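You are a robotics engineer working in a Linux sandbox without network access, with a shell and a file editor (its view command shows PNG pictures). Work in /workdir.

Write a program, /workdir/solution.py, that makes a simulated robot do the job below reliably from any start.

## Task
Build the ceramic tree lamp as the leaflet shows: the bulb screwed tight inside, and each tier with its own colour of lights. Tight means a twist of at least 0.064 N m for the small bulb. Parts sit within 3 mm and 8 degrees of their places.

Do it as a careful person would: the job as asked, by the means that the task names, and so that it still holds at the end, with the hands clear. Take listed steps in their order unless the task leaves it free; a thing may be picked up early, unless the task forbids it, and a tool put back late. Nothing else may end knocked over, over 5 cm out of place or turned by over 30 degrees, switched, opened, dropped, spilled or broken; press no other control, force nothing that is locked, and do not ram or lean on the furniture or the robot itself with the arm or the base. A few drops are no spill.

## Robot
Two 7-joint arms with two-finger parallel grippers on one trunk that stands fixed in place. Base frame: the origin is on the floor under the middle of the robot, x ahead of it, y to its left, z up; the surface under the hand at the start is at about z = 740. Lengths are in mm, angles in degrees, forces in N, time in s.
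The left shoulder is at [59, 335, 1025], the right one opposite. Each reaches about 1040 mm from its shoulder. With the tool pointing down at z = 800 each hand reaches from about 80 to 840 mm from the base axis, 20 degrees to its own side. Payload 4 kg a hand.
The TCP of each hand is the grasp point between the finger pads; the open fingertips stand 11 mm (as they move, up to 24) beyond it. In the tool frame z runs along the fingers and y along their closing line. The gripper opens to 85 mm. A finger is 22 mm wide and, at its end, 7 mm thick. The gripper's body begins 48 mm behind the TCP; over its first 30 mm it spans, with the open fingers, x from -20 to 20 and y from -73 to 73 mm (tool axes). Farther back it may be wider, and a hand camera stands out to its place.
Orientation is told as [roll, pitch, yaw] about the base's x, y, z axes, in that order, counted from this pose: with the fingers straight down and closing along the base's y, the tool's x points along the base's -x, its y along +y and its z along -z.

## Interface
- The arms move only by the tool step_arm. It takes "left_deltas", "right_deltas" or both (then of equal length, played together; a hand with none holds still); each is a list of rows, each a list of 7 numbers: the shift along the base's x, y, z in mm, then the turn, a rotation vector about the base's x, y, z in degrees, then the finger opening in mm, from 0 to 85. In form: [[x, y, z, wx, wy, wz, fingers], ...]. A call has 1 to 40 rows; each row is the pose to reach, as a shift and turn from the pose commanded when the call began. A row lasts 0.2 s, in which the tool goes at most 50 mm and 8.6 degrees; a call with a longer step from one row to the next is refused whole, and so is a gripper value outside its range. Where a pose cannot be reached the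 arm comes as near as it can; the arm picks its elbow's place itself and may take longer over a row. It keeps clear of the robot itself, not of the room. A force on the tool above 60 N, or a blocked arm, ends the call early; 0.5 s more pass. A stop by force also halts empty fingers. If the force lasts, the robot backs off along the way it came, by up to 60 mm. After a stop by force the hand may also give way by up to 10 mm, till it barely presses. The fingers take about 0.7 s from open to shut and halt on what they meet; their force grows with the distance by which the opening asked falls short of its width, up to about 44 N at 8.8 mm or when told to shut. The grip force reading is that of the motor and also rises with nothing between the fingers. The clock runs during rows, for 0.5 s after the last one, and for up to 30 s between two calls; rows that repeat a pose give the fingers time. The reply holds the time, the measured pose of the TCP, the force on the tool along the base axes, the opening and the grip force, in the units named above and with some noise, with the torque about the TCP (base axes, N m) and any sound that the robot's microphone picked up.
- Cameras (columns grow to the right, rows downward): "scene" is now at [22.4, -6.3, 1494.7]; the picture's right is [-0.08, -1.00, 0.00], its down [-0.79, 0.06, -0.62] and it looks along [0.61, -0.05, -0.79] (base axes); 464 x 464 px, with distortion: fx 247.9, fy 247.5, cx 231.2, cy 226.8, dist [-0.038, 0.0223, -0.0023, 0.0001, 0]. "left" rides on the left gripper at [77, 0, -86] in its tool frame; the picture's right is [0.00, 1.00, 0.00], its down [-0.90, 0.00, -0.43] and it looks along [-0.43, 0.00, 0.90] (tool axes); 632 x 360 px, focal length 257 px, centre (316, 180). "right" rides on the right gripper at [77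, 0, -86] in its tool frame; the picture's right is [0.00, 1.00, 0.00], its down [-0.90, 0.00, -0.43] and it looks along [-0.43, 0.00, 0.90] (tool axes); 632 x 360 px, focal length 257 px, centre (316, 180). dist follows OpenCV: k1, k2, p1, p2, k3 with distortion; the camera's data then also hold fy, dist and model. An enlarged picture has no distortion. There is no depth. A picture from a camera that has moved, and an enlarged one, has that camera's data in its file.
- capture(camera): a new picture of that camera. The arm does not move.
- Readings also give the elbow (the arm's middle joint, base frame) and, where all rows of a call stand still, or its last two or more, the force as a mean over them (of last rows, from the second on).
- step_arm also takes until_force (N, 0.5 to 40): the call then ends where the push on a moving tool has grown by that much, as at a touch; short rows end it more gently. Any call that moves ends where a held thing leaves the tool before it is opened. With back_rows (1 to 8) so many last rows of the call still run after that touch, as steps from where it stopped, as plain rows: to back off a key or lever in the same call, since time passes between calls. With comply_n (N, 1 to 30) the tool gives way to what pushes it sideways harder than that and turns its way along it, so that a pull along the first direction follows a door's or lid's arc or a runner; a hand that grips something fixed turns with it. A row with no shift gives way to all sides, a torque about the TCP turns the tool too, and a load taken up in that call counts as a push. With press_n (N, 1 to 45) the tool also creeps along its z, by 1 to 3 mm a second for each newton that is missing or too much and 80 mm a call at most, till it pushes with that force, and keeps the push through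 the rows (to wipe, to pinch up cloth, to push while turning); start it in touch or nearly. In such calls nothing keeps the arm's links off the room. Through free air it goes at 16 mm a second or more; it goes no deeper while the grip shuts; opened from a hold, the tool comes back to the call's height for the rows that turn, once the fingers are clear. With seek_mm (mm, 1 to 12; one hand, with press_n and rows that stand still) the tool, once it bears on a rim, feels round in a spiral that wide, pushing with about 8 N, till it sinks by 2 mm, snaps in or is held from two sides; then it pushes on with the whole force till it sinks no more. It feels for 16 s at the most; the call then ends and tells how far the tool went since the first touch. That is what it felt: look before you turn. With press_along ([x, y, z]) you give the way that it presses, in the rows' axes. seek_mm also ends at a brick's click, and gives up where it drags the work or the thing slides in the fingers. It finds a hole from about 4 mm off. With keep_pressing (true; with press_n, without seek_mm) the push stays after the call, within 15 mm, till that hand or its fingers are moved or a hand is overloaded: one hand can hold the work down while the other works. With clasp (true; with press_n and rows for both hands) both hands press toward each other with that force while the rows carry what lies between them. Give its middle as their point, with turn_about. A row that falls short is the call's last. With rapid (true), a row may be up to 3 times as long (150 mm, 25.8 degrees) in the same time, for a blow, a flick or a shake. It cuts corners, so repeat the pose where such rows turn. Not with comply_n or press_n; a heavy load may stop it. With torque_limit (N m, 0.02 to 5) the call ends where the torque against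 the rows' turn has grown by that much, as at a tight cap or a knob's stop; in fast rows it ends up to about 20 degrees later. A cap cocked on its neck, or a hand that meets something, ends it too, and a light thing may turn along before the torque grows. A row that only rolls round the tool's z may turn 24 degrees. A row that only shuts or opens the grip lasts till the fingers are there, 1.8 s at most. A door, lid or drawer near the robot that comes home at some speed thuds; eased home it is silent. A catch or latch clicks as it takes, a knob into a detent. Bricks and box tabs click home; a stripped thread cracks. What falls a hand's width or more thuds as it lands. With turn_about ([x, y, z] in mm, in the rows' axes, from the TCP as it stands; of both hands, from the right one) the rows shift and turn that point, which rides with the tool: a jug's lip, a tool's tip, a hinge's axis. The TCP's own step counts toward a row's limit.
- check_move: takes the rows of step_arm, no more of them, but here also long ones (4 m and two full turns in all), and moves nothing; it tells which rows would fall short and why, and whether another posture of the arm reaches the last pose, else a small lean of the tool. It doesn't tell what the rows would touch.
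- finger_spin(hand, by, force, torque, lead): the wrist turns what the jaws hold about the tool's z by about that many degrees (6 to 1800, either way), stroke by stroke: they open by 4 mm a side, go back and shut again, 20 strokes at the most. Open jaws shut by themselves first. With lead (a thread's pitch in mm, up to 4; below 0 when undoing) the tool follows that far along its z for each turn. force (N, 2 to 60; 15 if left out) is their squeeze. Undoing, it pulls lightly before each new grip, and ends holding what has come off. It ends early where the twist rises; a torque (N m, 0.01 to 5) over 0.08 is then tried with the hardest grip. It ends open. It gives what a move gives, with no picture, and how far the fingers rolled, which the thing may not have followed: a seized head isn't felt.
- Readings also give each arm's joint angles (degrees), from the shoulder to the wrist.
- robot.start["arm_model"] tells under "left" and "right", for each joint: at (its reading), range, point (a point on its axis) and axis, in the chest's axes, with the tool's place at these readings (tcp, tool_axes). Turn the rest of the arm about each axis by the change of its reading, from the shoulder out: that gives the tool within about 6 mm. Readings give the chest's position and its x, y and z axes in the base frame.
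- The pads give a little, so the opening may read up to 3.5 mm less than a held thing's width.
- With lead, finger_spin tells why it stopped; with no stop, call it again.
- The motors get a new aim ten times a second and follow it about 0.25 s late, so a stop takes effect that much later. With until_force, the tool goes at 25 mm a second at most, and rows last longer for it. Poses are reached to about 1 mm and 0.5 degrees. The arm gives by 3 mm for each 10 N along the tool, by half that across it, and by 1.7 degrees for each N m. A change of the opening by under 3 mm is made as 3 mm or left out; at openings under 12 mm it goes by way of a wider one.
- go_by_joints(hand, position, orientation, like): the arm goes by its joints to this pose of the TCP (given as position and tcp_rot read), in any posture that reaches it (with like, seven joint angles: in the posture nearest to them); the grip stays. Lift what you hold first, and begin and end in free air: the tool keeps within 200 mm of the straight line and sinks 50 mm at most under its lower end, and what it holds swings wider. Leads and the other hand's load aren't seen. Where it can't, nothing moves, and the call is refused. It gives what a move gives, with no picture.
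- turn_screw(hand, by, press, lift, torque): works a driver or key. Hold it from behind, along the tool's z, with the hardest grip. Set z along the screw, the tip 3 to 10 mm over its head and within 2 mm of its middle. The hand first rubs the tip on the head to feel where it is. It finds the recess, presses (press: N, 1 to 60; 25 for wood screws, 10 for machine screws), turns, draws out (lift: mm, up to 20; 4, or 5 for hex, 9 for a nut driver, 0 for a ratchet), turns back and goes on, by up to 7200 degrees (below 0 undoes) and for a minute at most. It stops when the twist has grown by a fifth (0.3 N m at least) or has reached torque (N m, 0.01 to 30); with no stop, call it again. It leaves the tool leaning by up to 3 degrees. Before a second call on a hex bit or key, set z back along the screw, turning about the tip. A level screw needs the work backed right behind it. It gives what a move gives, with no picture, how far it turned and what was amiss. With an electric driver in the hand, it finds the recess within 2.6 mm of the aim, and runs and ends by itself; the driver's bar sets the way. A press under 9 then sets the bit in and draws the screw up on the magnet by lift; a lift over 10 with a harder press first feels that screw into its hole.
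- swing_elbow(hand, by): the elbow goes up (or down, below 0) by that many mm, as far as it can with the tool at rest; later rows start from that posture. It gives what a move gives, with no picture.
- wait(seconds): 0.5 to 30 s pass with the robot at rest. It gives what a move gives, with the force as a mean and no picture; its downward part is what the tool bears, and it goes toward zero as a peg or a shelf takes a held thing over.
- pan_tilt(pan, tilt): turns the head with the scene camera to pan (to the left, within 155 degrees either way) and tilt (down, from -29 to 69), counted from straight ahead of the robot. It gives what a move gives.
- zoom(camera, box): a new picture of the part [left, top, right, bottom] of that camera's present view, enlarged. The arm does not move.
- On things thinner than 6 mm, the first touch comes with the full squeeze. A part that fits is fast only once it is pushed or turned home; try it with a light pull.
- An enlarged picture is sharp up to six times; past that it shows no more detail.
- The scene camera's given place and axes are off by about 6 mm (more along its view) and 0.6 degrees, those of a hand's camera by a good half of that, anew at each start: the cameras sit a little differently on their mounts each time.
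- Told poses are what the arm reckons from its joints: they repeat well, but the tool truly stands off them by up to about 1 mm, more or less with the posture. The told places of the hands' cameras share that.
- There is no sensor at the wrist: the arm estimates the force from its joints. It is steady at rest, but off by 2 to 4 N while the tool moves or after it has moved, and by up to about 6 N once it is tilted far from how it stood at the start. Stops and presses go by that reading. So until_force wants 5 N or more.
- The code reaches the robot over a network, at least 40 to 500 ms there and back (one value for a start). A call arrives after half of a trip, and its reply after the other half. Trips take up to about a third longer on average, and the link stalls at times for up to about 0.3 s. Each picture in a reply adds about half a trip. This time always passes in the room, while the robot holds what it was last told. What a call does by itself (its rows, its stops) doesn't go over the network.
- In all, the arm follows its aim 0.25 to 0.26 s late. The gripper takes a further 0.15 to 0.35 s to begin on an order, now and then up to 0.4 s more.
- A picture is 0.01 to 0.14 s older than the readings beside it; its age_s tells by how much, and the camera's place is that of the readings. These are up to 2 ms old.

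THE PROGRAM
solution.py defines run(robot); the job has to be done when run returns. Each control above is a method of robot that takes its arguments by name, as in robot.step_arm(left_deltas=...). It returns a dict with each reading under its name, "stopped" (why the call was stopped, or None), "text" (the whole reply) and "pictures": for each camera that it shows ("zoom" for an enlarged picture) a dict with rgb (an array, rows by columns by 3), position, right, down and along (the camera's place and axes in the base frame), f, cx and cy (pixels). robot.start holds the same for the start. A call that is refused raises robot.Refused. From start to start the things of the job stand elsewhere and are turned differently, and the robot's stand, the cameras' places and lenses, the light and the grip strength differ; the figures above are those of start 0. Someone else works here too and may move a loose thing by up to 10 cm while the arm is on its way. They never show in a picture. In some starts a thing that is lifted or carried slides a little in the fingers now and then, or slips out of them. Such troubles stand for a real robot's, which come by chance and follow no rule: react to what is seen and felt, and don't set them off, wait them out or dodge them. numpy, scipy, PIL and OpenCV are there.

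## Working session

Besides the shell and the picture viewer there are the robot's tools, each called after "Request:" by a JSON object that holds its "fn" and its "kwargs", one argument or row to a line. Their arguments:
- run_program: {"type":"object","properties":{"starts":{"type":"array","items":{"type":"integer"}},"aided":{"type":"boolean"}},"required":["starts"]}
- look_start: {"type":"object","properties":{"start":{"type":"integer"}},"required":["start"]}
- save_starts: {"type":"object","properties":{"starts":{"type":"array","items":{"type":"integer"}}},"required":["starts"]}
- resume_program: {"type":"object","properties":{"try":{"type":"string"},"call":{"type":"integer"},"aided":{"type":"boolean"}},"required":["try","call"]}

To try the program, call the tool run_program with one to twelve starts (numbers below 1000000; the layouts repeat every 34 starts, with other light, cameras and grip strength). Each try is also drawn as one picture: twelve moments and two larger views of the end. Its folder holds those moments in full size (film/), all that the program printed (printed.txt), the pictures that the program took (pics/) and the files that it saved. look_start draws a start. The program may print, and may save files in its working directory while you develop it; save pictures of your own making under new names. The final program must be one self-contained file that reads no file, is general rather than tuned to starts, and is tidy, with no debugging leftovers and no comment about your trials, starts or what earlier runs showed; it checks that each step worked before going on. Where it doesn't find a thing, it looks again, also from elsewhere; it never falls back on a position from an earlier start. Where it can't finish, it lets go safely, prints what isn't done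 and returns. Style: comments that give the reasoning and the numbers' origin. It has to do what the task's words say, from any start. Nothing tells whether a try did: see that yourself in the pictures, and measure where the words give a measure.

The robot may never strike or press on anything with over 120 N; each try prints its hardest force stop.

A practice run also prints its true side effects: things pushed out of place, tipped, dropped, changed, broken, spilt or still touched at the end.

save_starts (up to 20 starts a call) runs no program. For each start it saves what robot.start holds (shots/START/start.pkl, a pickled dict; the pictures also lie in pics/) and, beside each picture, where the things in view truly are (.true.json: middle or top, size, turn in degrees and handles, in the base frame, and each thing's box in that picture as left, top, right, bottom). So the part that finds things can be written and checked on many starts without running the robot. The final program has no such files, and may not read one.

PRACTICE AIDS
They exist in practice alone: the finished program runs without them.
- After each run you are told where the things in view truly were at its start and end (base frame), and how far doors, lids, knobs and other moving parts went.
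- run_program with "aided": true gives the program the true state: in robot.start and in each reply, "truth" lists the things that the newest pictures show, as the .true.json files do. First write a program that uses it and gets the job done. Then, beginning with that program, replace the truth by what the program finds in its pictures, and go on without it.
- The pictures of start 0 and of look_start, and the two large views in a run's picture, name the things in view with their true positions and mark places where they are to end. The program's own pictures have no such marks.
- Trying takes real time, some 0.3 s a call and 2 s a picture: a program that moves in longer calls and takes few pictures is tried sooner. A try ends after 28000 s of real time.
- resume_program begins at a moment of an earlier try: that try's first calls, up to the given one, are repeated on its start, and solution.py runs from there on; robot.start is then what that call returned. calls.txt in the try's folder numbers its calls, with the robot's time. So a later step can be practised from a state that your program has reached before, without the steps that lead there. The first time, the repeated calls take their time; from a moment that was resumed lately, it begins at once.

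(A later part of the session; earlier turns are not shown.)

```bash
cd /workdir; cat dev/src/e_find.py
```

```text
# ---------------------------------------------------------------- finding things in a picture

def find_tray(view, near):
    """The tray by its twelve holes.  The wide hole for the bulb tells its ends apart."""
    def wide_hole(pose):
        hole, rim = (view.sample(view.pale, pose(TRAY_BULB_HOLE + circle(r))[None]).mean() for r in (4, 14))
        return 3 * max(0.0, 1 - hole / max(rim, 1))

    pose, holes = find_pattern(view, standing((*near[:2], TRAY_TOP)), 450, TRAY_HOLE, TRAY_HOLES, wide_hole)
    return pose if len(holes) >= 5 else None


def find_leaflet(view):
    """The leaflet's corners (foot left, foot right, top right, top left): it is the white
    patch with the most green drawn on it, and stands on the table, leaning back."""
    white, green = view.mask('white'), view.mask('green')
    outlines, _ = cv2.findContours(white, cv2.RETR_EXTERNAL, cv2.CHAIN_APPROX_NONE)
    outlines = [o for o in outlines if cv2.contourArea(o) > 0.02 * white.size]
    if not outlines:
        return None
    points = max(outlines, key=lambda o: green[cv2.drawContours(0 * white, [o], 0, 1, cv2.FILLED) > 0].sum())
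    points = np.c_[points[:, 0], np.ones(len(points))]
    sides = []
    for _ in range(4):              # the longest straight runs; other white things may touch it
        lines = np.cross(points[::10], np.roll(points, -120, 0)[::10])
        lines /= np.maximum(np.hypot(*lines[:, :2].T), 1e-9)[:, None]
        on = np.abs(lines @ points.T) < 2.5
        run = points[on[on.sum(1).argmax()], :2]
        du, dv, u, v = cv2.fitLine(run.astype(np.float32), cv2.DIST_HUBER, 0, 0.01, 0.01)[:, 0]
        line = np.array([dv, -du, du * v - dv * u])
        sides.append((line, run.mean(0)))
        points = points[np.abs(points @ line) > 8]
    (top, _), *rest, (foot, _) = sorted(sides, key=lambda side: side[1][1])
    left, right = (line for line, _ in sorted(rest, key=lambda side: side[1][0]))
    uv = np.cross([foot, foot, top, top], [left, right, right, left])
    uv = uv[:, :2] / uv[:, 2:]
    feet = view.at_height(uv[:2], TABLE)
    along = feet[1] - feet[0]
    up = np.cross(np.cross(*view.rays(uv[[0, 3]])), np.cross(*view.rays(uv[[1, 2]])))    # where the sides meet
    normal = np.cross(along, up)
    rays = view.rays(uv)
    corners = view.camera.p + rays * ((feet[0] - view.camera.p) @ normal / (rays @ normal))[:, None]
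    return corners if 200 < norm(along) < 500 and 100 < corners[2:, 2].mean() - TABLE < 450 else None


def read_colours(view, corners):
    """The colours of the lights for the large, medium and small tier.  The leaflet has a heading
    and three rows of four steps; steps 4, 6 and 8 show the new lights in their upper half."""
    def amount(colour, step):
        row, column = divmod(step - 1, 4)
        across, down = np.meshgrid(0.02 + 0.24 * (column + np.linspace(0.1, 0.98, 80)),
                                   0.105 + 0.29 * (row + np.linspace(0, 0.6, 50)))
        points = corners[3] + across[..., None] * (corners[2] - corners[3]) + down[..., None] * (corners[0] - corners[3])
        return int(view.sample(masks[colour], points).sum())

    masks = {colour: view.mask(colour) for colour in LIGHTS}
    return max(itertools.permutations(LIGHTS), key=lambda order: sum(map(amount, order, (4, 6, 8))))


def fit_on_level(view, mask, thing):
    """Fits a part's outline by sliding and turning it on its level.  Returns the part and the overlap."""
    pose, pivot = thing.pose, thing.middle
    turns = thing.kind == 'star' or thing.lying
    pieces = thing.shape.pieces[:3] if thing.kind in TIERS else thing.shape.pieces
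    if thing.kind in ('star', 'bulb', *LIGHTS) and not thing.lying and pose.p[2] > TABLE + 4:
        pieces = pieces[1:]                             # its stem or thread is in a hole

    def pose_of(x):
        R = about('z', x[2] if turns else 0)
        return Frame(pivot + (x[0], x[1], 0) + R @ (pose.p - pivot), R @ pose.R)

    pose, overlap = fit_outline(view, mask, pieces, pose_of, np.array([15.0, 15.0, 30.0][:3 if turns else 2]))
    return Thing(thing.kind, pose), overlap


def identify(view, mask, uv, kinds, tray):
    """Which of these kinds of part shows at a pixel, and how it rests on the table or the tray.
    Returns the part and how well its outline overlaps the mask."""
    def resting(kind, R, level):
        shape = SHAPES[kind]
        foot = level - (np.vstack(shape.pieces) @ R[2]).min()
        offset = R[:, 2] * shape.height * (0.6 if kind in ('star', *LIGHTS) else 0.4 if kind in TIERS else 0.5)
        return Thing(kind, Frame(view.at_height(uv, foot + offset[2]) - offset, R))

    def trial(kind, R):
        thing = resting(kind, R, TABLE)
        over_tray = resting(kind, R, TRAY_TOP - STEM * (not thing.lying))
        if kind in ('star', 'bulb', *LIGHTS) and np.all(np.abs(tray.inverse()(over_tray.middle)[:2]) < (185, 40)):
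            thing = over_tray
        return fit_on_level(view, mask, thing)

    upright = [trial(kind, about('z', tray.yaw + way)) for kind in kinds if kind != 'bulb'
               for way in ((0, 60, 120) if kind == 'star' else (0,))]
    thing, overlap = max(upright, key=lambda fit: fit[1], default=(None, 0.0))
    if thing and thing.kind == 'star' and norm(tray(TRAY_STAR_HOLE) - thing.pose(STEM * UP)) < 10:
        return Thing('star', standing(tray(TRAY_STAR_HOLE) - STEM * UP, thing.pose.yaw)), max(overlap, 0.7)
    if overlap < 0.85:
        fallen = [trial(kind, about('z', way) @ SHAPES[kind].fallen) for kind in kinds
                  if SHAPES[kind].fallen is not None for way in range(0, 360, 60)]
        other, better = max(fallen, key=lambda fit: fit[1], default=(None, 0.0))
        if better > overlap + 0.08:
            return other, better
    return thing, overlap


def fit_tier(view, kind, near, within):
    """A level tier by the holes of its sockets."""
    pattern = SHAPES[kind].holes
    pose, holes = find_pattern(view, standing(near.p + pattern[0, 2] * UP), SHAPES[kind].radius + within, HOLE,
                               pattern, lambda pose: 1 - norm(pose.p - near.p) / within)
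    if pose is None or norm(pose.p - near.p) > within:
        return None
    return standing(pose.p, near.yaw + wrap(pose.yaw - near.yaw, 90))


def crossings(rays):
    """The points over the table where lines of sight, (eye, way) each, from two places pass within 5 of each other."""
    points = []
    for (eye, way), (other_eye, other_way) in itertools.combinations(rays, 2):
        if angle_between(way, other_way) > 8:
            far, other_far = np.linalg.lstsq(np.c_[way, -other_way], other_eye - eye, rcond=None)[0]
            point = eye + far * way
            fresh = all(norm(point - other) > 3 for other in points)
            if fresh and norm(other_eye + other_far * other_way - point) < 5 and far > 80 and point[2] > TABLE + 8:
                points.append(point)
    return points


def fit_tier_in_space(views, whites, greens, kind, near):
    """A tier that may stand high or aslant, or None.  Its white sockets are where lines of
    sight cross, three of them give its pose, and its outline has to be green in every view."""
    rays = [(view.camera.p, unit(spot - view.camera.p)) for view, white in zip(views, whites) for z in (near[2], TABLE + 20)
            for spot in dark_spots(view, np.float32(255 * (white != 1)), standing((*near[:2], z)), 220, 7.5)]
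    shape, points, fits = SHAPES[kind], crossings(rays), []
    marks = shape.sockets - 4 * UP                      # the middle of what shows of a socket
    side = norm(marks[0] - marks[1])

    def support(pose):
        return sum(math.exp(-(np.linalg.norm(np.cross(pose(marks) - eye, way), axis=1).min() / 4) ** 2) for eye, way in rays)

    def bare(view, green, skin):
        u, v = view.project(skin[view.shows(skin)]).astype(int).T
        return np.sum(green[v, u] == 0) / max(len(u), 1)

    for corner in points:
        for a, b in itertools.permutations([point for point in points if abs(norm(point - corner) - side) < 9], 2):
            if abs(norm(a - b) - side * math.sqrt(2)) < 11:
                R = Rotation.align_vectors([a - corner, b - corner], marks[[0, 2]] - marks[1])[0].as_matrix()
                pose = Frame((a + b) / 2 - R @ marks.mean(0), R)
                amiss = max(bare(view, green, pose(shape.skin[::5])) for view, green in zip(views, greens))
                if pose.tilt < 80 and amiss < 0.25:
                    fits.append((support(pose) * (1 - 2 * amiss), pose))
    if not fits:
        return None
    rough = Thing(kind, max(fits, key=lambda fit: fit[0])[1])
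    pose, holes = fit_by_holes(views, rough, np.eye(3), np.array([3.0, 3, 3, 4, 4, 4]))
    return pose if holes >= 2 else None


def fit_base(view, near, within):
    """The base by its dark socket or, with the bulb in that, by its rim."""
    top = find_hole(view, standing(near.p + 46 * UP), SOCKET, within)
    if top is not None:
        return turn_of_base(view, standing(top - 46 * UP, near.yaw))
    rim = fit_ring(view, standing(near.p + 20 * UP), 60.5, dark_inside=False)
    return None if rim is None else turn_of_base(view, standing(rim - 20 * UP, near.yaw))


def turn_of_base(view, near):
    """The base's pose with its turn set right, but for quarter turns, by the faint edges of its square boss."""
    top = near.p + 46 * UP
    along, out = np.meshgrid(np.linspace(-17, 17, 35), np.arange(18, 28, 0.4))
    side = np.stack([out, along, 0 * out], -1)

    def edges(yaw):
        levels = [view.sample(view.pale, standing(top, yaw + 90 * k)(side)) for k in range(4)]
        return sum(np.abs(np.median(level[2:] - level[:-2], axis=1)).max() for level in levels)

    yaws = np.arange(-45, 45)
    scores = np.array([edges(near.yaw + yaw) for yaw in yaws])
    peak = np.maximum(scores - (scores.max() + np.median(scores)) / 2, 0)
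    return standing(near.p, near.yaw + np.angle(peak @ np.exp(4j * np.radians(yaws)), deg=True) / 4)


def fit_tip(view, near, within):
    """The tip by the hole in its white cap.  Eight lobes give its turn but for 45 degrees; the square
    recess underneath lies as the square in that hole does, which has green slivers along its sides."""
    top = find_hole(view, standing(near.p + 42 * UP), CAP_HOLE, within)
    if top is None:
        return None
    ways = circle(1, count=96)

    def wave(image, middle, radii, count):
        ring = view.sample(image, middle + ways * radii[:, None, None]).mean(0)
        return np.angle(ring @ (ways[:, :2] @ (1, 1j)) ** count, deg=True) / count

    r, g, b = view.channels
    lobes = wave((view.mask('green') == 1).astype(np.float32), top - 39 * UP, np.linspace(22, 28, 13), 8)
    square = wave((g - r) / (g + r + 30), top - 0.5 * UP, np.linspace(2.8, 3.8, 6), 4)
    return standing(top - 42 * UP, near.yaw + wrap(square + wrap(lobes - square, 45) - near.yaw, 90))


def fit_exactly(view, thing, within):
    """A part's pose by its holes or else by its edges, or None.  A light's colour is guide enough.
    Shade may hide half of the bulb from its mask, so that is looked for widely and either way round."""
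    def slide(pose, along, across, turn):
        axes = about('z', bearing(pose.R[:, 2]) if thing.lying else pose.yaw)
        return fit_by_edges(view, Thing(thing.kind, pose), axes, [(-along, along), (-across, across), *[(0, 0)] * 3, (-turn, turn)])

    if thing.kind in ('bulb', 'star'):
        pose = thing.pose
        if thing.kind == 'bulb':
            ends = (nudged(thing, np.eye(3), np.array([0, 0, 0, 0, 0, turn])) for turn in (0, 180))
            pose = max((slide(end, 15, 4.5, 8) for end in ends), key=lambda fit: fit[1])[0]
        pose, fit = slide(pose, 6, 2.4, 4)
        return pose if fit > 0.47 else None
    if thing.kind in LIGHTS:
        return None
    if thing.kind in TIERS:
        return fit_tier(view, thing.kind, thing.pose, within)
    return (fit_base if thing.kind == 'base' else fit_tip)(view, thing.pose, within)


def shows_switch(view, side):
    """Whether the base has its black switch on this frame's x axis; None if that wall faces away.
    The switch is a fifth as bright as the wall beside it; both may show a little off their places."""
    def wall(radius, angles):
        return side(np.array([[radius * heading(angle) + z * UP for angle in angles] for z in (8, 9, 10, 11)]))

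    def level(points):
        return np.median(view.sample(view.pale, points))

    switch, beside = range(-4, 4), (-17, -15, -13, 11, 13, 15)
    if unit(view.camera.p - side((62, 0, 9))) @ side.R[:, 0] < 0.1 or not view.shows(wall(62, beside)).all():
        return None
    return any(level(wall(radius, switch)) < 0.45 * level(wall(radius, beside)) for radius in np.linspace(59, 65, 5))


def nudged(thing, axes, x):
    """The part's pose, shifted along the axes by x[:3] and turned about them, at its grip, by x[3:]."""
    pivot, R = thing.pose(thing.shape.grip * UP), turned(axes @ x[3:])
    return Frame(pivot + axes @ x[:3] + R @ (thing.pose.p - pivot), R @ thing.pose.R)


def fit_by_holes(views, thing, axes, spread):
    """Nudges a tier or the tip, by about `spread`, onto its holes, which a picture gives to
    about 0.25.  Returns the pose and how many holes were seen."""
    found = [(view, hole, view.project(seen)) for view in views for hole in thing.shape.holes
             if (seen := find_hole(view, thing.pose * Frame(hole), thing.shape.bore, 8)) is not None]

    def misses(x):
        pose = nudged(thing, axes, x)
        off = [(view.project(pose(hole)) - uv) / view.scale(pose(hole)) for view, hole, uv in found]
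        return np.r_[np.ravel(off) / 0.25, x / spread]

    return nudged(thing, axes, least_squares(misses, np.zeros(6), loss='soft_l1').x), len(found)


def fit_by_edges(view, thing, axes, ranges):
    """Nudges a small part within the six ranges till its outline lies on the picture's edges: these parts
    mirror what is round them, so their colour is no exact guide.  Returns the pose and the fit, 0 to 1."""
    x = np.zeros(6)
    coarse = [np.arange(low, high + 0.01, step) for (low, high), step in zip(ranges, (0.3, 0.3, 0.3, 2, 2, 2))]
    fine = [np.linspace(-0.75, 0.75, 7) * (steps[1] - steps[0]) if len(steps) > 1 else [0] for steps in coarse]
    for steps in (coarse, fine):
        pose = nudged(thing, axes, x)
        points, normals = contour(view, Thing(thing.kind, pose).pieces, 0.7)
        seen = view.shows(points)
        if seen.sum() < 20:
            return thing.pose, 0.0
        points, normals = pose.inverse()(points[seen]), normals[seen]
        shifts, turns = (x[i:i + 3] + np.array(list(itertools.product(*steps[i:i + 3]))) for i in (0, 3))
        fits = np.array([edge_strength(view, nudged(thing, axes, np.r_[0, 0, 0, turn])(points)
                                       + (shifts @ axes.T)[:, None], normals) for turn in turns])
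        # Parts seldom turn in the fingers, so a turn has to fit plainly better.
        i, j = np.unravel_index((fits - 0.02 * np.abs(turns).sum(1, keepdims=True)).argmax(), fits.shape)
        x = np.r_[shifts[j], turns[i]]
    return nudged(thing, axes, x), float(fits[i, j])
```

```bash
cd /workdir; cat dev/src/j_put.py; ls runs | tail -30
```

```text
# ---------------------------------------------------------------- setting parts down

class Setter(Taker):
    def choose_goal(self, arm, seat):
        """The seat's pose that suits the grip best."""
        points, hand = self.obstacles(), arm.load.pose.inverse()
        costs = [placing_cost(arm, arm.load.kind, goal * hand, arm.opening, goal, seat, points, leeway=1)
                 + self.fee(arm, goal * hand) + abs(wrap((goal * hand).yaw - arm.aim.yaw)) / 300 for goal in seat.poses]
        if min(costs, default=math.inf) == math.inf:
            raise NoWay(f'the {arm.load} does not reach its place in this grip')
        return seat.poses[np.argmin(costs)]

    def aim(self, arm, seat):
        """Brings the load over the seat and measures both there.  Returns the load's goal."""
        def hover():
            return (goal * arm.load.pose.inverse()).shifted(seat.rise * UP)

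        goal = self.choose_goal(arm, seat)
        say('put', arm.load, goal.p, np.array(attitude(hover())))  #D
        self.failures.append((arm, goal * arm.load.pose.inverse()))
        self.travel(arm, hover())
        self.failures.pop()
        if seat.mouth is None:
            self.check_load(arm, carried=True)
        else:
            height, bore = seat.mouth
            mouth = standing(goal.p + height * UP)
            around = mouth(circle(2 * bore.radius + 8))
            view = self.check_load(arm, carried=True, also=[around])
            view.paint(view.hidden, arm.held.pieces, 1)
            found = find_hole(view, mouth, bore, 6)
            rec('mouth', arm, view, self, [], None if found is None else found - mouth.p)  #D
            if found is None:               # the load or a finger may hide it
                found = self.peep(arm, mouth, bore, around)
                self.travel(arm, hover())
                self.check_load(arm, carried=True)
            shift, sight = found - mouth.p, mouth.p - view.camera.p
            if angle_between(sight, -UP) > 65:          # so flat a view tells only how far the mouth is to the side
                across = heading(bearing(sight) + 90)
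                shift = shift @ across * across
            goal = goal.shifted(shift)
        arm.follow(arm.line(hover(), 4))
        return goal

    def peep(self, arm, mouth, bore, around):
        """Looks for the mouth from a little aside.  If no such view can be had, the last measurement stands."""
        poses = list(itertools.islice(peeps(arm, mouth(circle(1.3 * bore.radius, count=8)), self.obstacles()), 0, 5, 4))
        for pose in poses:
            self.travel(arm, pose)
            arm.rest()
            view = arm.look(around)
            found = find_hole(view, mouth, bore, 8)
            rec('mouth2', arm, view, self, [], None if found is None else found - mouth.p)  #D
            if found is not None:
                return found
        if poses:
            raise Trouble(f'the hole for the {arm.load} is not where it was')
        return mouth.p

    def feel_home(self, arm, place):
        """Lowers the load till it bears.  Where it stops short, it is tried again a little to each side."""
        start = 14.0
        for offset in np.vstack([np.zeros(3), circle(1.7, count=6)[[0, 3, 1, 4, 2, 5]], circle(3.4, count=10)]):
            spot = place.shifted(offset)
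            arm.follow(arm.line(spot.shifted(start * UP), 5))
            stopped = arm.step(arm.line(spot.shifted(-10 * UP), 1.0), until_force=6)
            high = arm.pose.p[2] - place.p[2]
            say('  feel', offset, stopped and stopped[:30], high, arm.read('ft_force'), arm.opening)  #D
            arm.check_grip()
            if high < -8:
                raise Trouble(f'nothing bears the {arm.load} in its place')
            if high < 4.5:                  # a miss leaves it 7 or more high
                return
            start = high + 3
            arm.follow([spot.shifted(start * UP)])
        raise Stuck(f'the {arm.load} does not go home')

    def stir_home(self, arm, place):
        """Sets a light into a tier.  That tips under less force than the arm can feel, so the stem
        is stirred round just inside the rim, to find the hole, and stops 1 short of its seat."""
        arm.follow(arm.line(place.shifted((STEM + 4) * UP), 4))
        rim = place.shifted((STEM - 2.5) * UP)
        arm.follow(arm.line(rim, 2) + [rim.shifted(offset) for offset in circle(1.3, count=6)] + [rim])
        stopped = arm.step(arm.line(place.shifted(UP), 1.5), until_force=7)
        arm.rest(); rec('deep', arm, arm.look(arm.held.surroundings), self, [arm.held], stopped, arm.pose.p - place.p, arm.read('ft_force'))  #D
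        if arm.pose.p[2] - place.p[2] > 7:
            raise Stuck(f'the {arm.load} does not go home')

    def let_go(self, arm):
        """Opens the fingers a little.  Returns the part that was held."""
        thing = arm.held
        arm.fingers(min(85.0, arm.opening + RELEASE))
        arm.load = None
        return thing

    def seats_aside(self, thing, lying):
        """Where a part can wait, the roomiest places first: on bare table between the other things,
        or in the tray's free holes if it is to stand on its stem."""
        shape, points = thing.shape, self.obstacles(thing, self.tray)
        on_stem = shape.fallen is not None and not lying
        if on_stem:
            spots = self.tray.pose(np.vstack([TRAY_HOLES, TRAY_STAR_HOLE]))
            least, apart = shape.radius + 8, 40
        else:
            points = np.vstack([points, self.tray.skin])
            spots = plane_grid(standing(self.tray.pose((0, 120, TABLE - TRAY_TOP))), 400, 12).reshape(-1, 3)
            inside = -(spots[:, :2] @ self.table[:, :2].T + self.table[:, 2]).max(1)
            spots = spots[inside > max(15, 0.6 * shape.radius)]
            least, apart = max(shape.radius, shape.height / 2) + 10, 60
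        room = KDTree(points[points[:, 2] < TABLE + 80, :2]).query(spots[:, :2])[0]
        far = np.min([np.linalg.norm(spots - arm.shoulder, axis=1) for arm in self.arms], axis=0)
        chosen = []
        for i in np.argsort(0.15 * np.abs(far - 560) - np.minimum(room - least, 55)):
            if room[i] > least and len(chosen) < 6 and all(norm(spots[i] - spot) > apart for spot in chosen):
                chosen.append(spots[i])
        if on_stem:                         # the fingers of a leaning hand meet the tray a little before the part does
            return [Seat(upright_at([spot - STEM * UP], self.tray.pose.yaw), mouth=(STEM, TRAY_HOLE), short=4.0) for spot in chosen]
        rest = Frame()
        if lying:                           # a round part keeps the side up that is up now
            R = thing.pose.R
            R = about('z', -bearing(R[:, 2])) @ R if abs(thing.pose.tilt - 90) < 20 else shape.fallen
            rest = Frame(-(np.vstack(shape.pieces) @ R[2]).min() * UP - R[:, 2] * shape.height / 2, R)
        return [Seat([frame * rest for frame in upright_at([spot])]) for spot in chosen]

    def set_aside(self, arm, seat):
        goal = self.aim(arm, seat)
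        self.feel_home(arm, goal.shifted(seat.short * UP) * arm.load.pose.inverse())
        self.loose.append(Thing(self.let_go(arm).kind, goal))
        arm.back_off()

    def put_away(self, arm):
        """Sets the load down wherever that can be done in the present grip."""
        for lying in {'bulb': [True], 'star': [False, True], **dict.fromkeys(LIGHTS, [False, True])}.get(arm.load.kind, [False]):
            for seat in self.seats_aside(arm.held, lying):
                with contextlib.suppress(NoWay):
                    return self.set_aside(arm, seat)
        raise Trouble(f'there is no place to set the {arm.load} down')

    def plan_stopover(self, thing, seat, limit):
        """Where no one grip suits both the part and its seat, it is set down on the way and taken anew.
        Returns the plan for the first move and its seat, if either move costs less than the limit."""
        points, known, lying = self.obstacles(thing), {}, thing.lying
        firsts = [(plan.cost, aside) for aside in self.seats_aside(thing, lying)
                  if (plan := plan_move(self.arms, self.fee, thing, aside, points, limit))]
        for _, aside in sorted(firsts, key=lambda first: first[0] > min(cost for cost, _ in firsts) + 1):
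            costs = []
            for pose in aside.poses[:24 if lying else 24 // thing.shape.sides]:
                onward = plan_move(self.arms, self.fee, Thing(thing.kind, pose), seat, points,
                                   min(limit, min(costs, default=math.inf) + 1.5), known)
                costs.append(onward.cost if onward else math.inf)
            good = [pose for pose, cost in zip(aside.poses, itertools.cycle(costs)) if cost < min(costs) + 1.5]
            aside = aside._replace(poses=good)
            plan = plan_move(self.arms, self.fee, thing, aside, points, limit) if good else None
            if plan:
                return plan, aside
        return None

    def pull_out(self, thing):
        """Lays a fallen light that is too close to something for a proper grip in the open.  Tells whether that could be done."""
        for aside in self.seats_aside(thing, lying=True):
            if norm(aside.poses[0].p - thing.pose.p) > 50:
                plan = plan_move(self.arms, self.fee, thing, aside, self.obstacles(thing), holds=pinches)
                if plan:
                    say('pull out')  #D
                    self.take(plan)
                    self.set_aside(plan.arm, aside)
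                    return True
        return False

    def make_room(self, things):
        """Sets the nearest neighbour of these parts that can be moved farther from them.  Tells whether there was one."""
        def gap(other, place):
            return cdist([place[:2]], np.vstack([thing.skin[:, :2] for thing in things])).min() - other.shape.radius

        others = [other for other in self.loose if other not in things and other.kind != 'base' and gap(other, other.middle) < 60]
        for other in sorted(others, key=lambda other: gap(other, other.middle)):
            for aside in self.seats_aside(other, other.lying):
                if gap(other, aside.poses[0].p) > gap(other, other.middle) + 15:
                    plan = plan_move(self.arms, self.fee, other, aside, self.obstacles(other))
                    if plan:
                        say('make room', other, aside.poses[0].p, gap(other, aside.poses[0].p))  #D
                        self.take(plan)
                        self.set_aside(plan.arm, aside)
                        return True
        return False

    def bring(self, kind, seat, lying):
        """Takes one of the standing or lying parts of this kind in a grip that suits the seat.  Returns the arm."""
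        for _ in range(4):
            things = [thing for thing in self.loose if thing.kind == kind and thing.lying == lying]
            best = None
            for thing in sorted(things, key=lambda thing: norm(thing.middle - seat.poses[0].p)):
                best = plan_move(self.arms, self.fee, thing, seat, self.obstacles(thing),
                                 best.cost if best else math.inf) or best
            # Turning a part upright costs about 7 at best.  A stopover has to be plainly better.
            limit = best.cost - 2.5 if best else math.inf
            ways = (self.plan_stopover(thing, seat, limit) for thing in things if limit > 4 + 5 * lying)
            stopover = next(filter(None, ways), None)
            if stopover:
                say('stopover; direct', best and best.cost)  #D
                self.take(stopover[0])
                self.set_aside(stopover[0].arm, stopover[1])
            elif best:
                self.take(best)
                return best.arm
            elif not (things and (lying and kind in LIGHTS and any(map(self.pull_out, things)) or self.make_room(things))):
                break
        raise Trouble(f'no hand can bring the {Thing(kind, None)} to its place')

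    def fetch(self, kind, seat):
        """Takes a part of this kind for the seat.  Returns the arm.  Fallen lights and a
        fallen star are first stood up in the tray, where there is room for a leaning hand."""
        things = self.at_hand(kind)
        if kind != 'bulb' and all(thing.lying for thing in things):
            holes = self.seats_aside(things[0], lying=False)
            holes = holes[0]._replace(poses=[pose for hole in holes[:3] for pose in hole.poses])
            self.set_aside(self.bring(kind, holes, lying=True), holes)
        return self.bring(kind, seat, lying=kind == 'bulb')
031_start395
031_start396
031_start397
032_start398
032_start399
032_start400
032_start401
032_start402
032_start403
032_start404
032_start405
032_start406
032_start407
032_start408
032_start409
033_start387
034_start387
035_start396
036_start410
036_start411
036_start412
036_start413
036_start414
036_start415
036_start416
036_start417
036_start418
036_start419
036_start420
036_start421
```

```bash
cd /workdir; ls runs/036_start419 | head -30; grep -n -i -E "tip|step" runs/036_start419/log.txt | tail -60; cat dev/v.py; cat dev/sr.py
```

```text
calls.txt
cp
film
film.png
joints.txt
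log.txt
pics
printed.txt
rec
recs.pkl
solution.py
2:   24 == step base after call 9
7:   72 == step base after call 41
9:   82 == step bulb after call 44
27:  192 == step large after call 86
40:  358 == step large after call 106
43:  367 == step large after call 113
52:  404 == step red after call 134
62:  440 == step red after call 157
72:  476 == step red after call 180
82:  512 == step red after call 204
92:  549 == step medium after call 227
101:  580 == step yellow after call 248
111:  616 == step yellow after call 271
121:  653 == step yellow after call 294
131:  690 == step yellow after call 317
141:  726 == step small after call 340
150:  759 == step blue after call 361
160:  799 == step blue after call 385
170:  835 == step blue after call 408
180:  873 == step blue after call 432
190:  912 == step tip after call 456
191:  912 take tip left 0.03 [45.2 0.0 -0.0] [371.9 565.2 795.6] 18.00 16.00
195:  926 put tip [467.4 267.8 912.0] [31.7 0.0 -0.2]
214:Trying again: the tip does not go home.
216: 1009 == step tip after call 522
217: 1009 put tip [467.4 267.8 912.0] [346.7 0.0 -0.2]
236:Trying again: the tip does not go home.
238: 1090 put tip [530.7 436.3 740.0] [344.7 0.0 -0.2]
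243: 1114 == step tip after call 598
245: 1126 == step tip after call 601
246: 1126 take tip left 0.04 [359.5 0.0 -0.0] [528.3 437.3 795.6] 18.00 16.00
250: 1143 put tip [467.4 267.8 912.0] [32.0 0.3 0.3]
269:Trying again: the tip does not go home.
271: 1224 == step tip after call 667
272: 1224 put tip [467.4 267.8 912.0] [347.0 0.1 0.3]
291:Trying again: the tip does not go home.
293: 1304 put tip [530.7 436.3 740.0] [345.0 0.0 0.3]
297: 1324 == step tip after call 742
299: 1335 == step tip after call 745
300: 1335 take tip left 0.02 [18.9 0.0 -0.0] [530.2 436.8 795.6] 18.00 16.00
304: 1350 put tip [467.4 267.8 912.0] [346.7 0.1 -0.2]
308: 1372 == step star after call 767
import sys,pickle,json,glob; sys.path.insert(0,'/workdir/dev')
from PIL import Image
for _f in sorted(glob.glob('/workdir/dev/src/*.py')): exec(compile(open(_f).read(),_f,'exec'))
np.set_printoptions(precision=2,suppress=True,linewidth=200)
def load(f,fix=None):
    p=json.load(open(f.replace('.png','.json'))); p['rgb']=np.array(Image.open(f).convert('RGB')); return View(p,fix or Frame())
def show(ims,cols=3,w=None,out='/workdir/dev/z.png'):
    a=[]
    for x in ims:
        x=np.asarray(x)
        if x.dtype!=np.uint8: x=(np.clip(x,0,1)*255).astype(np.uint8) if x.max()<=1.5 else np.clip(x,0,255).astype(np.uint8)
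        x=Image.fromarray(x).convert('RGB')
        a.append(x.resize((w,int(x.height*w/x.width)),Image.LANCZOS) if w else x)
    w=max(x.width for x in a); h=max(x.height for x in a); W=Image.new('RGB',(w*min(cols,len(a)),h*((len(a)+cols-1)//cols)))
    for i,x in enumerate(a): W.paste(x,((i%cols)*w,(i//cols)*h))
    W.save(out)
def overlay(v,pieces,im=None,col=(255,0,255)):
    im=v.rgb.copy() if im is None else im
    for pc in pieces: cv2.polylines(im,[cv2.convexHull((v.project(pc)*16).astype(np.int32))],True,col,1,cv2.LINE_AA,4)
    return im
def offline(view,white=None):
    B=Bench.__new__(Bench); B.loose=[];B.tree=[];B.arms=[]; B.centre=view.at_height(view.size/2,790); view.white=white_of(view.rgb) if white is None else white; B.take_in_fixtures(view); return B
class FakeArm(Arm):
    def __init__(s,side):
        s.side=side; s.sign=1 if side=='left' else -1; s.shoulder=np.array([59.,335*s.sign,1025]); s.fix=Frame(); s.grip=40; s.load=None; s.white=1
def offline(view,white=None):
    B=Worker.__new__(Worker); B.loose=[];B.tree=[];B.arms=[FakeArm('left'),FakeArm('right')]; B.busy=None; B.centre=view.at_height(view.size/2,790); view.white=white_of(view.rgb) if white is None else white; B.take_in_fixtures(view); B.survey(view)
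    B.table=ConvexHull(np.vstack([B.leaflet[:2],*B.tray.pieces,*(t.pose.p for t in B.loose)])[:,:2]).equations; return B
def dplan(p):
    if p is None: return 'NONE'
    pl=p.goal*(p.thing.pose.inverse()*p.grasp); a=attitude(p.grasp); b=attitude(pl); return f"{p.thing.kind[:3]}:{p.arm.side[0]}{p.cost:.1f} w{p.width:.0f}+{p.spread:.0f} t{wrap(a[0]-p.arm.outward(p.grasp.p)):.0f} l{a[1]:.0f} > t{wrap(b[0]-p.arm.outward(pl.p)):.0f} l{b[1]:.0f}"
def layout(s):
    d=pickle.load(open(f'/workdir/dev/lay{s}.pkl','rb')); B=Worker.__new__(Worker); B.tree=[]; B.arms=[FakeArm('left'),FakeArm('right')]; B.busy=None
    B.loose=[Thing(k,Frame(p,R)) for k,p,R in d['loose']]; B.tray=Thing('tray',Frame(*d['tray'])); B.leaflet,B.backdrop,B.table,B.centre=d['leaflet'],d['backdrop'],d['table'],d['centre']; return B
def records(run):
    for d in pickle.load(open(f'/workdir/runs/{run}/data.pkl','rb')):
        v=View(d['view'],Frame(*d['fix']),d['white']); v.tag=d['tag']; v.hand=Frame(*d['hand']); v.opening=d['opening']
        v.load=d['load'] and Thing(d['load'][0],Frame(*d['load'][1:])); v.held=v.load and Thing(v.load.kind,v.hand*v.load.pose); v.tree=[Thing(k,Frame(p,R)) for k,p,R in d['tree']]
        v.paint(v.hidden,v.hand(box_corners(hand_boxes(round(v.opening))[:8])),1,wider=0.012*v.f)
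        yield v
def crop(v,im,pts,size=(200,300)):
    uv=v.project(pts); m=(uv.min(0)+uv.max(0))/2; s=size[1]/np.ptp(uv[:,1])
    return cv2.warpAffine(im,np.array([[s,0,size[0]/2-s*m[0]],[0,s,size[1]/2-s*m[1]]]),size)
def unpack(t): return t and Thing(t[0],Frame(t[1],t[2]))
def recs(run,which=None):
    D=pickle.load(open(f'/workdir/runs/{run}/recs.pkl','rb'))
    for d in D['recs']:
        if which is not None and d['n'] not in which and d['tag'] not in which: continue
        v=View(dict(d['view'],rgb=np.array(Image.open(f"/workdir/runs/{run}/rec/{d['n']}.jpg"))),white=d['white']); v.camera=Frame(*d['camera'])
        v.n,v.tag,v.info,v.opening,v.side,v.run=d['n'],d['tag'],d['info'],d['opening'],d['side'],run
        v.things=[unpack(t) for t in d['things']]; v.load=unpack(d['load'])
        B=Builder.__new__(Builder); B.arms=[FakeArm('left'),FakeArm('right')]; B.failures=[]; B.busy=None; B.hazard=np.zeros((0,3))
        B.tree,B.loose,B.tray=[unpack(t) for t in d['tree']],[unpack(t) for t in d['loose']],unpack(d['tray'])
        for k in ('leaflet','backdrop','table','centre','colours','switch'): setattr(B,k,D[k])
        v.B=B
        if d['hand']:
            v.hand=Frame(*d['hand']); v.paint(v.hidden,v.hand(box_corners(hand_boxes(round(v.opening))[:8])),1,wider=0.012*v.f)
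            v.arm=B.busy=B.arms[d['side']=='right']; v.arm.aim=v.hand; v.arm.load=v.load; v.arm.grip=0 if v.load else v.opening; v.arm.fix=(v.hand*CAMERA).inverse()*v.camera
        yield v
def rec(*a): pass
def say(*a): print(*a)
def drawn(v,things=None):
    im=overlay(v,[p for t in (v.things if things is None else things) for p in t.pieces if (t.middle-v.camera.p)@v.camera.R[:,2]>40])
    cv2.putText(im,f'{v.run} #{v.n} {v.tag}',(4,16),0,.55,(255,255,255),2); cv2.putText(im,f'{v.run} #{v.n} {v.tag}',(4,16),0,.55,(0,0,0)); return im
def pic(f):
    p=json.load(open(f.replace('.png','.json'))); p['rgb']=np.array(Image.open(f).convert('RGB')); return p
def mosaic(run,nth=0):
    fs=sorted(glob.glob(f'/workdir/runs/{run}/pics/*.png')); i=[k for k,f in enumerate(fs) if f.endswith('scene.png')][1+nth]
    tiles=[pic(f) for f in fs[i+1:i+10]]; first,width=tiles[0],len(tiles[0]['rgb']); margin=int(.9*width)
    large=View(dict(first,rgb=np.zeros((width+2*margin,)*2+(3,),np.uint8),cx=first['cx']+margin,cy=first['cy']+margin),white=white_of(pic(fs[2])['rgb']))
    for tile in map(View,tiles[::-1]):
        ratio=large.f/tile.f; cv2.warpAffine(tile.rgb,np.c_[ratio*np.eye(2),large.middle-ratio*tile.middle],tuple(large.size),large.rgb,borderMode=cv2.BORDER_TRANSPARENT)
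    return large
# sr.py cols w run n n n [run n n ...] : recorded views with overlays -> z.png
from v import *
cols,w=int(sys.argv[1]),int(sys.argv[2]); ims=[]; run=None
for a in sys.argv[3:]:
    if '_start' in a: run=a
    else: ims+=[drawn(v) for v in recs(run,[int(a) if a.isdigit() else a])]
show(ims,cols,w)
```

```bash
cd /workdir; cat dev/src/k_build.py
```

```text
# ---------------------------------------------------------------- building the lamp

class Builder(Setter):
    def __init__(self, robot):
        super().__init__(robot)
        self.measured = False               # whether a hand has measured the lamp where it stands now
        self.switch = None                  # the way that the switch faces, counted from the base's x axis
        self.screwed = 0.0                  # how far the bulb has been turned
        self.tight = False

    def part(self, kind):
        return next(thing for thing in self.tree if thing.kind == kind)

    def steps_left(self):
        """The parts that are not on the lamp yet, in the leaflet's order."""
        kinds = ['base', 'bulb', *(kind for tier, colour in zip(TIERS, self.colours or LIGHTS)
                                   for kind in (tier, *[colour] * 4)), 'tip', 'star']
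        for thing in self.tree:
            kinds.remove(thing.kind)
        return kinds

    def seat_for(self, kind):
        base = self.part('base').pose
        if kind == 'bulb':                  # it stands 9 deep in the socket before its thread bites
            return Seat(upright_at([base(37 * UP)]), mouth=(9.0, SOCKET))
        if kind == 'star':                  # on the leaflet it faces the way that the switch does
            return Seat(upright_at([self.part('tip').pose((42 - STEM) * UP)], base.yaw + self.switch + 90, 2),
                        mouth=(STEM, CAP_HOLE))
        if kind in LIGHTS:
            tier = self.part(TIERS[self.colours.index(kind)])
            places = [place for place in tier.pose(tier.shape.sockets - STEM * UP)
                      if all(norm(place - thing.pose.p) > 10 for thing in self.tree)]
            return Seat(upright_at(places), mouth=(STEM - CHAMFER, HOLE))
        stack = ('base', *TIERS, 'tip')
        below = self.part(stack[stack.index(kind) - 1])
        # Each collar has 2 degrees of play, which is not to add up.  The large tier comes down over the bulb.
        yaw = below.pose.yaw + np.clip(wrap(base.yaw - below.pose.yaw, 90), -1, 1)
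        return Seat(upright_at([below.pose(below.shape.shoulder * UP)], yaw, 4), 68.0 if kind == 'large' else 26.0)

    # ---- the base and the bulb

    def move_base(self, pose):
        base, *bulb = self.tree
        base.pose = pose
        for thing in bulb:
            thing.pose = standing((*pose.p[:2], thing.pose.p[2]))

    def measure_base(self):
        """The base stays where it stands.  It may turn along as the bulb gets tight, so its switch is looked for after that."""
        if not self.tree:
            self.tree.append(self.at_hand('base')[0])
            self.loose.remove(self.tree[0])
        base = self.part('base')
        arm = self.nearest_arm(base.pose(90 * UP))
        view = self.look_at(arm, base.pose(circle(23, 46, 4)), base.skin)
        pose = fit_base(view, base.pose, 25)
        rec('base', arm, view, self, self.tree, pose and pose.p, pose and pose.yaw)  #D
        if pose is None:
            raise Trouble('the base is not where it was')
        self.move_base(pose)
        if self.tight:
            self.switch = self.find_switch(arm, base)
            say('switch', wrap(self.tree[0].pose.yaw + self.switch))  #D
        self.measured = True

    def follow_base(self, view):
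        """Till the first tier is on, the base may be moved like any loose thing."""
        built, self.tree = self.tree, []
        found = self.strangers(view, 'white', ['base'])
        self.tree = built
        if found and norm(found[0].pose.p - built[0].pose.p) > 4:
            self.move_base(found[0].pose)
            self.measured = False

    def find_switch(self, arm, base):
        """The switch is in line with one side of the boss.  The head sees the near sides, a hand the others."""
        def look(view):
            for way in list(unknown):
                side = standing(base.pose.p, base.pose.yaw + way)
                if in_sight(view.camera.p, side((62, 0, 10)), self.obstacles(base)):
                    seen = shows_switch(view, side)
                    if seen is not None:
                        unknown[:] = [way] if seen else [other for other in unknown if other != way]
                    if seen:
                        return

        unknown = [0, 90, 180, 270]
        look(self.head_look(base.surroundings))
        for skip, way in itertools.product((0, 1), list(unknown)):
            if len(unknown) > 1 and way in unknown:
                side = standing(base.pose.p, base.pose.yaw + way)
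                with contextlib.suppress(NoWay):
                    look(self.look_at(arm, side([(135, 0, 10)]), side(circle(30, 10, x=62)), skip=skip))
        if len({way % 180 for way in unknown}) != 1:
            raise Trouble('the switch on the base is not in sight')
        return unknown[0]

    def screw_tight(self):
        """Turns the bulb till the twist rises to 0.1 N m twice running: that is well over the 0.064 asked
        for, and under the 0.15 at which the base would turn along on the table.  The thread has a
        pitch of 2.7 and is about 860 degrees long.  Its end is met in short strokes, as a stop takes effect
        late; a bulb that jams much sooner is cocked, and is set anew."""
        bulb = self.part('bulb')
        place = bulb.pose((29 + fingertips(bulb.shape.width)) * UP)
        arm = self.nearest_arm(place)
        if arm.white is None:
            self.calibrate(arm)
        arm.grip = bulb.shape.width + 20
        grasp = tool_pose(place, arm.outward(place))
        self.travel(arm, grasp.shifted(STANDOFF * UP))
        if arm.step(arm.line(grasp, 4), until_force=10):
            arm.back_off()
            raise Trouble('the fingers met something on their way to the bulb')
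        arm.fingers(0.0)
        if abs(arm.opening - bulb.shape.width) > 4:
            arm.fingers(bulb.shape.width + 20)
            arm.back_off()
            self.tree.remove(bulb)
            raise Trouble('the bulb is not in its socket')
        stops = 0
        while stops < 2 and self.screwed < 1500:
            by = float(np.clip(820 - self.screwed, 12, 360)) if not stops else 12
            reply = self.link.call('finger_spin', hand=arm.side, by=by, force=15, torque=0.1, lead=2.7)
            say('  spin', arm.pose.p, arm.pose.yaw, reply['fingers rolled'], reply['stopped'])  #D
            stops = stops + 1 if 'twist' in (reply['stopped'] or '') else 0
            self.screwed += max(10, abs(reply['fingers rolled']))
        if stops < 2 or self.screwed < 650:
            self.unscrew(arm)
            raise Stuck('the bulb does not run true in its thread')
        self.tight, self.measured = True, False
        bulb.pose = bulb.pose.shifted(-7 * UP)
        arm.aim = arm.pose
        arm.fingers(bulb.shape.width + 20)
        arm.back_off()
        arm.unwind(0)

    def unscrew(self, arm):
        """Ends with the bulb in the fingers, over its socket."""
        bulb = self.part('bulb')
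        self.link.call('finger_spin', hand=arm.side, by=-min(self.screwed, 1000) - 180, force=15, lead=-2.7)
        say('  unscrew', txt(self))  #D
        self.screwed, arm.aim = 0.0, arm.pose
        arm.fingers(0.0)
        self.tree.remove(bulb)
        arm.load = Thing('bulb', arm.pose.inverse() * standing(arm.pose.p - (29 + fingertips(bulb.shape.width)) * UP))
        arm.step(arm.line(arm.aim.shifted(20 * UP), 2), until_force=5)

    # ---- the other parts

    def measure_lamp(self):
        """The lamp may have been nudged.  The lights and the empty sockets of its top tier show how far."""
        self.measured = True
        tier = [thing for thing in self.tree if thing.kind in TIERS][-1]
        lights = [thing for thing in self.tree if thing.kind == self.colours[TIERS.index(tier.kind)]]
        places, depth, pairs = tier.pose(tier.shape.sockets - STEM * UP), (STEM - CHAMFER) * UP, []
        tops = places + SHAPES['red'].height * UP
        try:
            view = self.look_at(self.nearest_arm(tier.pose(90 * UP)), tops, np.vstack([tier.surroundings, tops]))
        except NoWay:
            return
        for light in lights:
            fitted, overlap = fit_on_level(view, self.mask_for(view, light.kind, light), light)
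            if overlap > 0.7:
                pairs.append((min(places, key=lambda place: norm(place - fitted.pose.p)), fitted.pose.p))
        for place in places:
            empty = all(norm(light.pose.p - place) > 15 for light in lights)
            if empty and (hole := find_hole(view, standing(place + depth), HOLE, 12)) is not None:
                pairs.append((place, hole - depth))
        rec('lamp', self.busy, view, self, self.tree, [b - a for a, b in pairs])  #D
        if len(pairs) >= 3:
            before, now = np.array(pairs).transpose(1, 0, 2)
            move = level_move(before, now)
            if np.abs(move(before) - now).max() < 1.2 < np.abs(move(before) - before).max():    # more than the lights' play
                say('nudged', move(tier.pose.p) - tier.pose.p, move.yaw)  #D
                for thing in self.tree:
                    thing.pose = move * thing.pose
                for light in lights:
                    light.pose = standing(min(move(places), key=lambda place: norm(place - light.pose.p)))

    def add(self, kind):
        """Fetches a part, unless it is in a hand already, sets it on the lamp and checks it there."""
        seat = self.seat_for(kind)
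        arm = self.busy if self.busy and self.busy.load else self.fetch(kind, seat)
        goal = self.aim(arm, seat)
        (self.stir_home if kind in LIGHTS else self.feel_home)(arm, goal * arm.load.pose.inverse())
        self.tree.append(Thing(self.let_go(arm).kind, goal))
        if kind in LIGHTS and all(norm(goal.p - pose.p) > 2.5 for pose in seat.poses):      # its hole was off its place
            self.measured = False
        arm.back_off()
        self.check(arm, self.tree[-1])

    def check(self, arm, thing):
        """Takes a part off the lamp's list again, and raises Trouble, unless it is seen in its place."""
        if thing.kind == 'bulb':            # it hides the socket; its turning will show more
            mouth = self.part('base').pose * Frame(46 * UP)
            view = self.look_at(arm, [thing.pose(59 * UP)], mouth(circle(40)))
            rec('socket', arm, view, self, [thing], find_hole(view, mouth, SOCKET, 4))  #D
            if find_hole(view, mouth, SOCKET, 4) is not None:
                self.tree.remove(thing)
                raise Trouble('the bulb is not in its socket')
        else:
            (self.check_ornament if thing.shape.holes is None else self.check_tier)(arm, thing)

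    def check_ornament(self, arm, thing):
        """Makes sure that a light or the star stands in its place, if need be from a second side."""
        def shows(view):
            fitted, overlap = fit_on_level(view, self.mask_for(view, thing.shape.colour, thing), thing)
            pose, fit = fit_by_edges(view, thing, np.eye(3), [(-2.4, 2.4)] * 2 + [(0, 0)] * 4)
            rec('placed', arm, view, self, [Thing(thing.kind, pose)], overlap, fit, pose.p - thing.pose.p, fitted.pose.p - thing.pose.p)  #D
            return overlap > 0.6 and norm(fitted.pose.p - thing.pose.p) < 3.5 or fit > 0.6

        arm.rest()
        if not (shows(arm.look(thing.surroundings)) or shows(self.look_at(arm, [thing.middle], thing.surroundings, skip=1))):
            self.tree.remove(thing)
            raise Trouble(f'the {thing} is not in its place')

    def check_tier(self, arm, thing):
        """Measures a tier or the tip from above.  One that sits high or aslant counts as loose again."""
        view = self.look_at(arm, thing.pose(thing.shape.holes), thing.skin)
        pose, count = fit_by_holes([view], thing, np.eye(3), np.array([5.0, 5, 5, 3, 3, 5]))
        exact = fit_exactly(view, thing, 6)
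        rec('seated', arm, view, self, [Thing(thing.kind, pose)], count, pose.p - thing.pose.p, pose.tilt, exact and exact.p - thing.pose.p, exact and wrap(exact.yaw - thing.pose.yaw, 90))  #D
        if exact is None or abs(pose.p[2] - thing.pose.p[2]) > 4 or pose.tilt > 4:
            self.tree.remove(thing)
            if count:
                self.loose.append(Thing(thing.kind, pose))
            raise Trouble(f'the {thing} does not sit in its place')
        thing.pose = standing(exact.p, exact.yaw if thing.kind in TIERS else thing.pose.yaw)

    def inspect(self):
        """A last look, for a light that has come out again."""
        view = self.overview()
        rec('end', None, view, self, [], [str(t) for t in self.tree if t.kind in LIGHTS and self.is_gone(view, t)])  #D
        self.tree = [thing for thing in self.tree if thing.kind not in LIGHTS or not self.is_gone(view, thing)]
        if self.steps_left():
            raise Trouble('a light is missing from the lamp')

    # ---- the whole job

    def advance(self, tries):
        """Does what is due next, for which so many tries have failed."""
        if self.table is None:
            self.take_stock(aside=8 * tries * (-1) ** tries)
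            say('ready', self.colours, [str(t) for t in self.loose if t.pose.tilt > 20], len(self.loose))  #D
        elif not self.measured:
            (self.measure_lamp if len(self.tree) > 2 else self.measure_base)()
        elif 'bulb' not in self.steps_left() and not self.tight:
            self.screw_tight()
        elif self.steps_left():
            self.add(self.steps_left()[0])
        if not self.steps_left():
            self.inspect()

    def follow_fall(self, arm):
        """A part that slips out over its seat may drop right into it, and a tier may come to lean on anything."""
        lost, arm.lost = arm.lost, None
        arm.rest(2)
        arm.step(arm.line(arm.aim.shifted(40 * UP), 10))
        pose = self.find_tier(arm, lost) if lost.kind in TIERS else lost.pose
        if pose is None:
            if norm((lost.pose.p - self.tree[0].pose.p)[:2]) < 250:
                self.hazard = self.tree[0].pose(skin_of([lathe((0, 100), (lost.pose.p[2] + 75 - TABLE, 100))], 10))
            return
        goals = self.seat_for(lost.kind).poses if lost.kind == self.steps_left()[0] else []
        goal = min(goals, key=lambda goal: norm(goal.p - pose.p) + norm(goal.R - pose.R), default=None)
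        if goal and norm((goal.p - pose.p)[:2]) < 6 and (lost.kind not in TIERS or pose.p[2] < goal.p[2] + 4):
            self.tree.append(Thing(lost.kind, goal))
            self.check(arm, self.tree[-1])
        elif lost.kind in TIERS:
            self.loose.append(Thing(lost.kind, standing((*pose.p[:2], TABLE), pose.yaw) if pose.p[2] < TABLE + 3 else pose))

    def recover(self, trouble, tries):
        """A part in the hand gets a second try as it is held; then it is set down.
        After that, and after any other surprise, the whole table is looked at anew."""
        arm = self.busy
        if arm and arm.lost:
            self.follow_fall(arm)
        if arm and arm.is_tangled():
            arm.unwind(max(thing.skin[:, 2].max() for thing in (self.tray, *self.tree)) + 130)
        if arm and arm.load:
            arm.rest()
            arm.check_grip()
            if isinstance(trouble, Stuck) and arm.load.kind == 'tip':       # its square is hard to see
                arm.load.pose = arm.load.pose * standing((0, 0, 0), 45)
            if tries % 2 and not isinstance(trouble, NoWay):
                return
            self.put_away(arm)
        if self.table is not None and not (isinstance(trouble, NoWay) and tries % 2):
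            view = self.overview()
            if self.tree and not (len(self.hazard) or any(thing.aslant for thing in self.loose)):
                if len(self.tree) > 2:
                    self.measured = False
                else:
                    self.follow_base(view)
            self.survey(view)

    def build(self):
        """Goes through the steps.  The tenth trouble in a row without getting further ends the job."""
        self.clear_the_view()
        trouble, tries, furthest = None, 0, 0
        while self.steps_left():
            try:
                if trouble:
                    self.recover(trouble, tries)
                checkpoint(self)  #D
                self.advance(tries)
                trouble = None
            except Trouble as new:
                trouble, tries = new, tries + 1
                if tries == 10:
                    raise
                print(f'Trying again: {trouble}.')
                say('TROUBLE', self.busy and (self.busy.pose.p, self.busy.opening))  #D
            done = (self.table is not None) + len(self.tree) + self.tight
            if not trouble and done > furthest:
                furthest, tries, self.failures = done, 0, []

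    def retire(self):
        """Sets down what is held and takes the hand away, as far as that can be done."""
        with contextlib.suppress(Trouble):
            if self.busy and self.busy.load:
                self.put_away(self.busy)
            self.park()


def run(robot):
    begin(robot)  #D
    if RESUME: Builder.__init__ = lambda s, r: None  #D
    builder = Builder(robot)
    if RESUME: builder = resumed(robot)  #D
    try:
        builder.build()
        print('The lamp is built.')
    except Trouble as trouble:
        builder.retire()
        left = [str(Thing(kind, None)) for kind in builder.steps_left()]
        print(f'Given up: {trouble}.  Not on the lamp: {", ".join(left)}.' + ('' if builder.tight else '  The bulb is not tight.'))
    finish(builder)  #D
```

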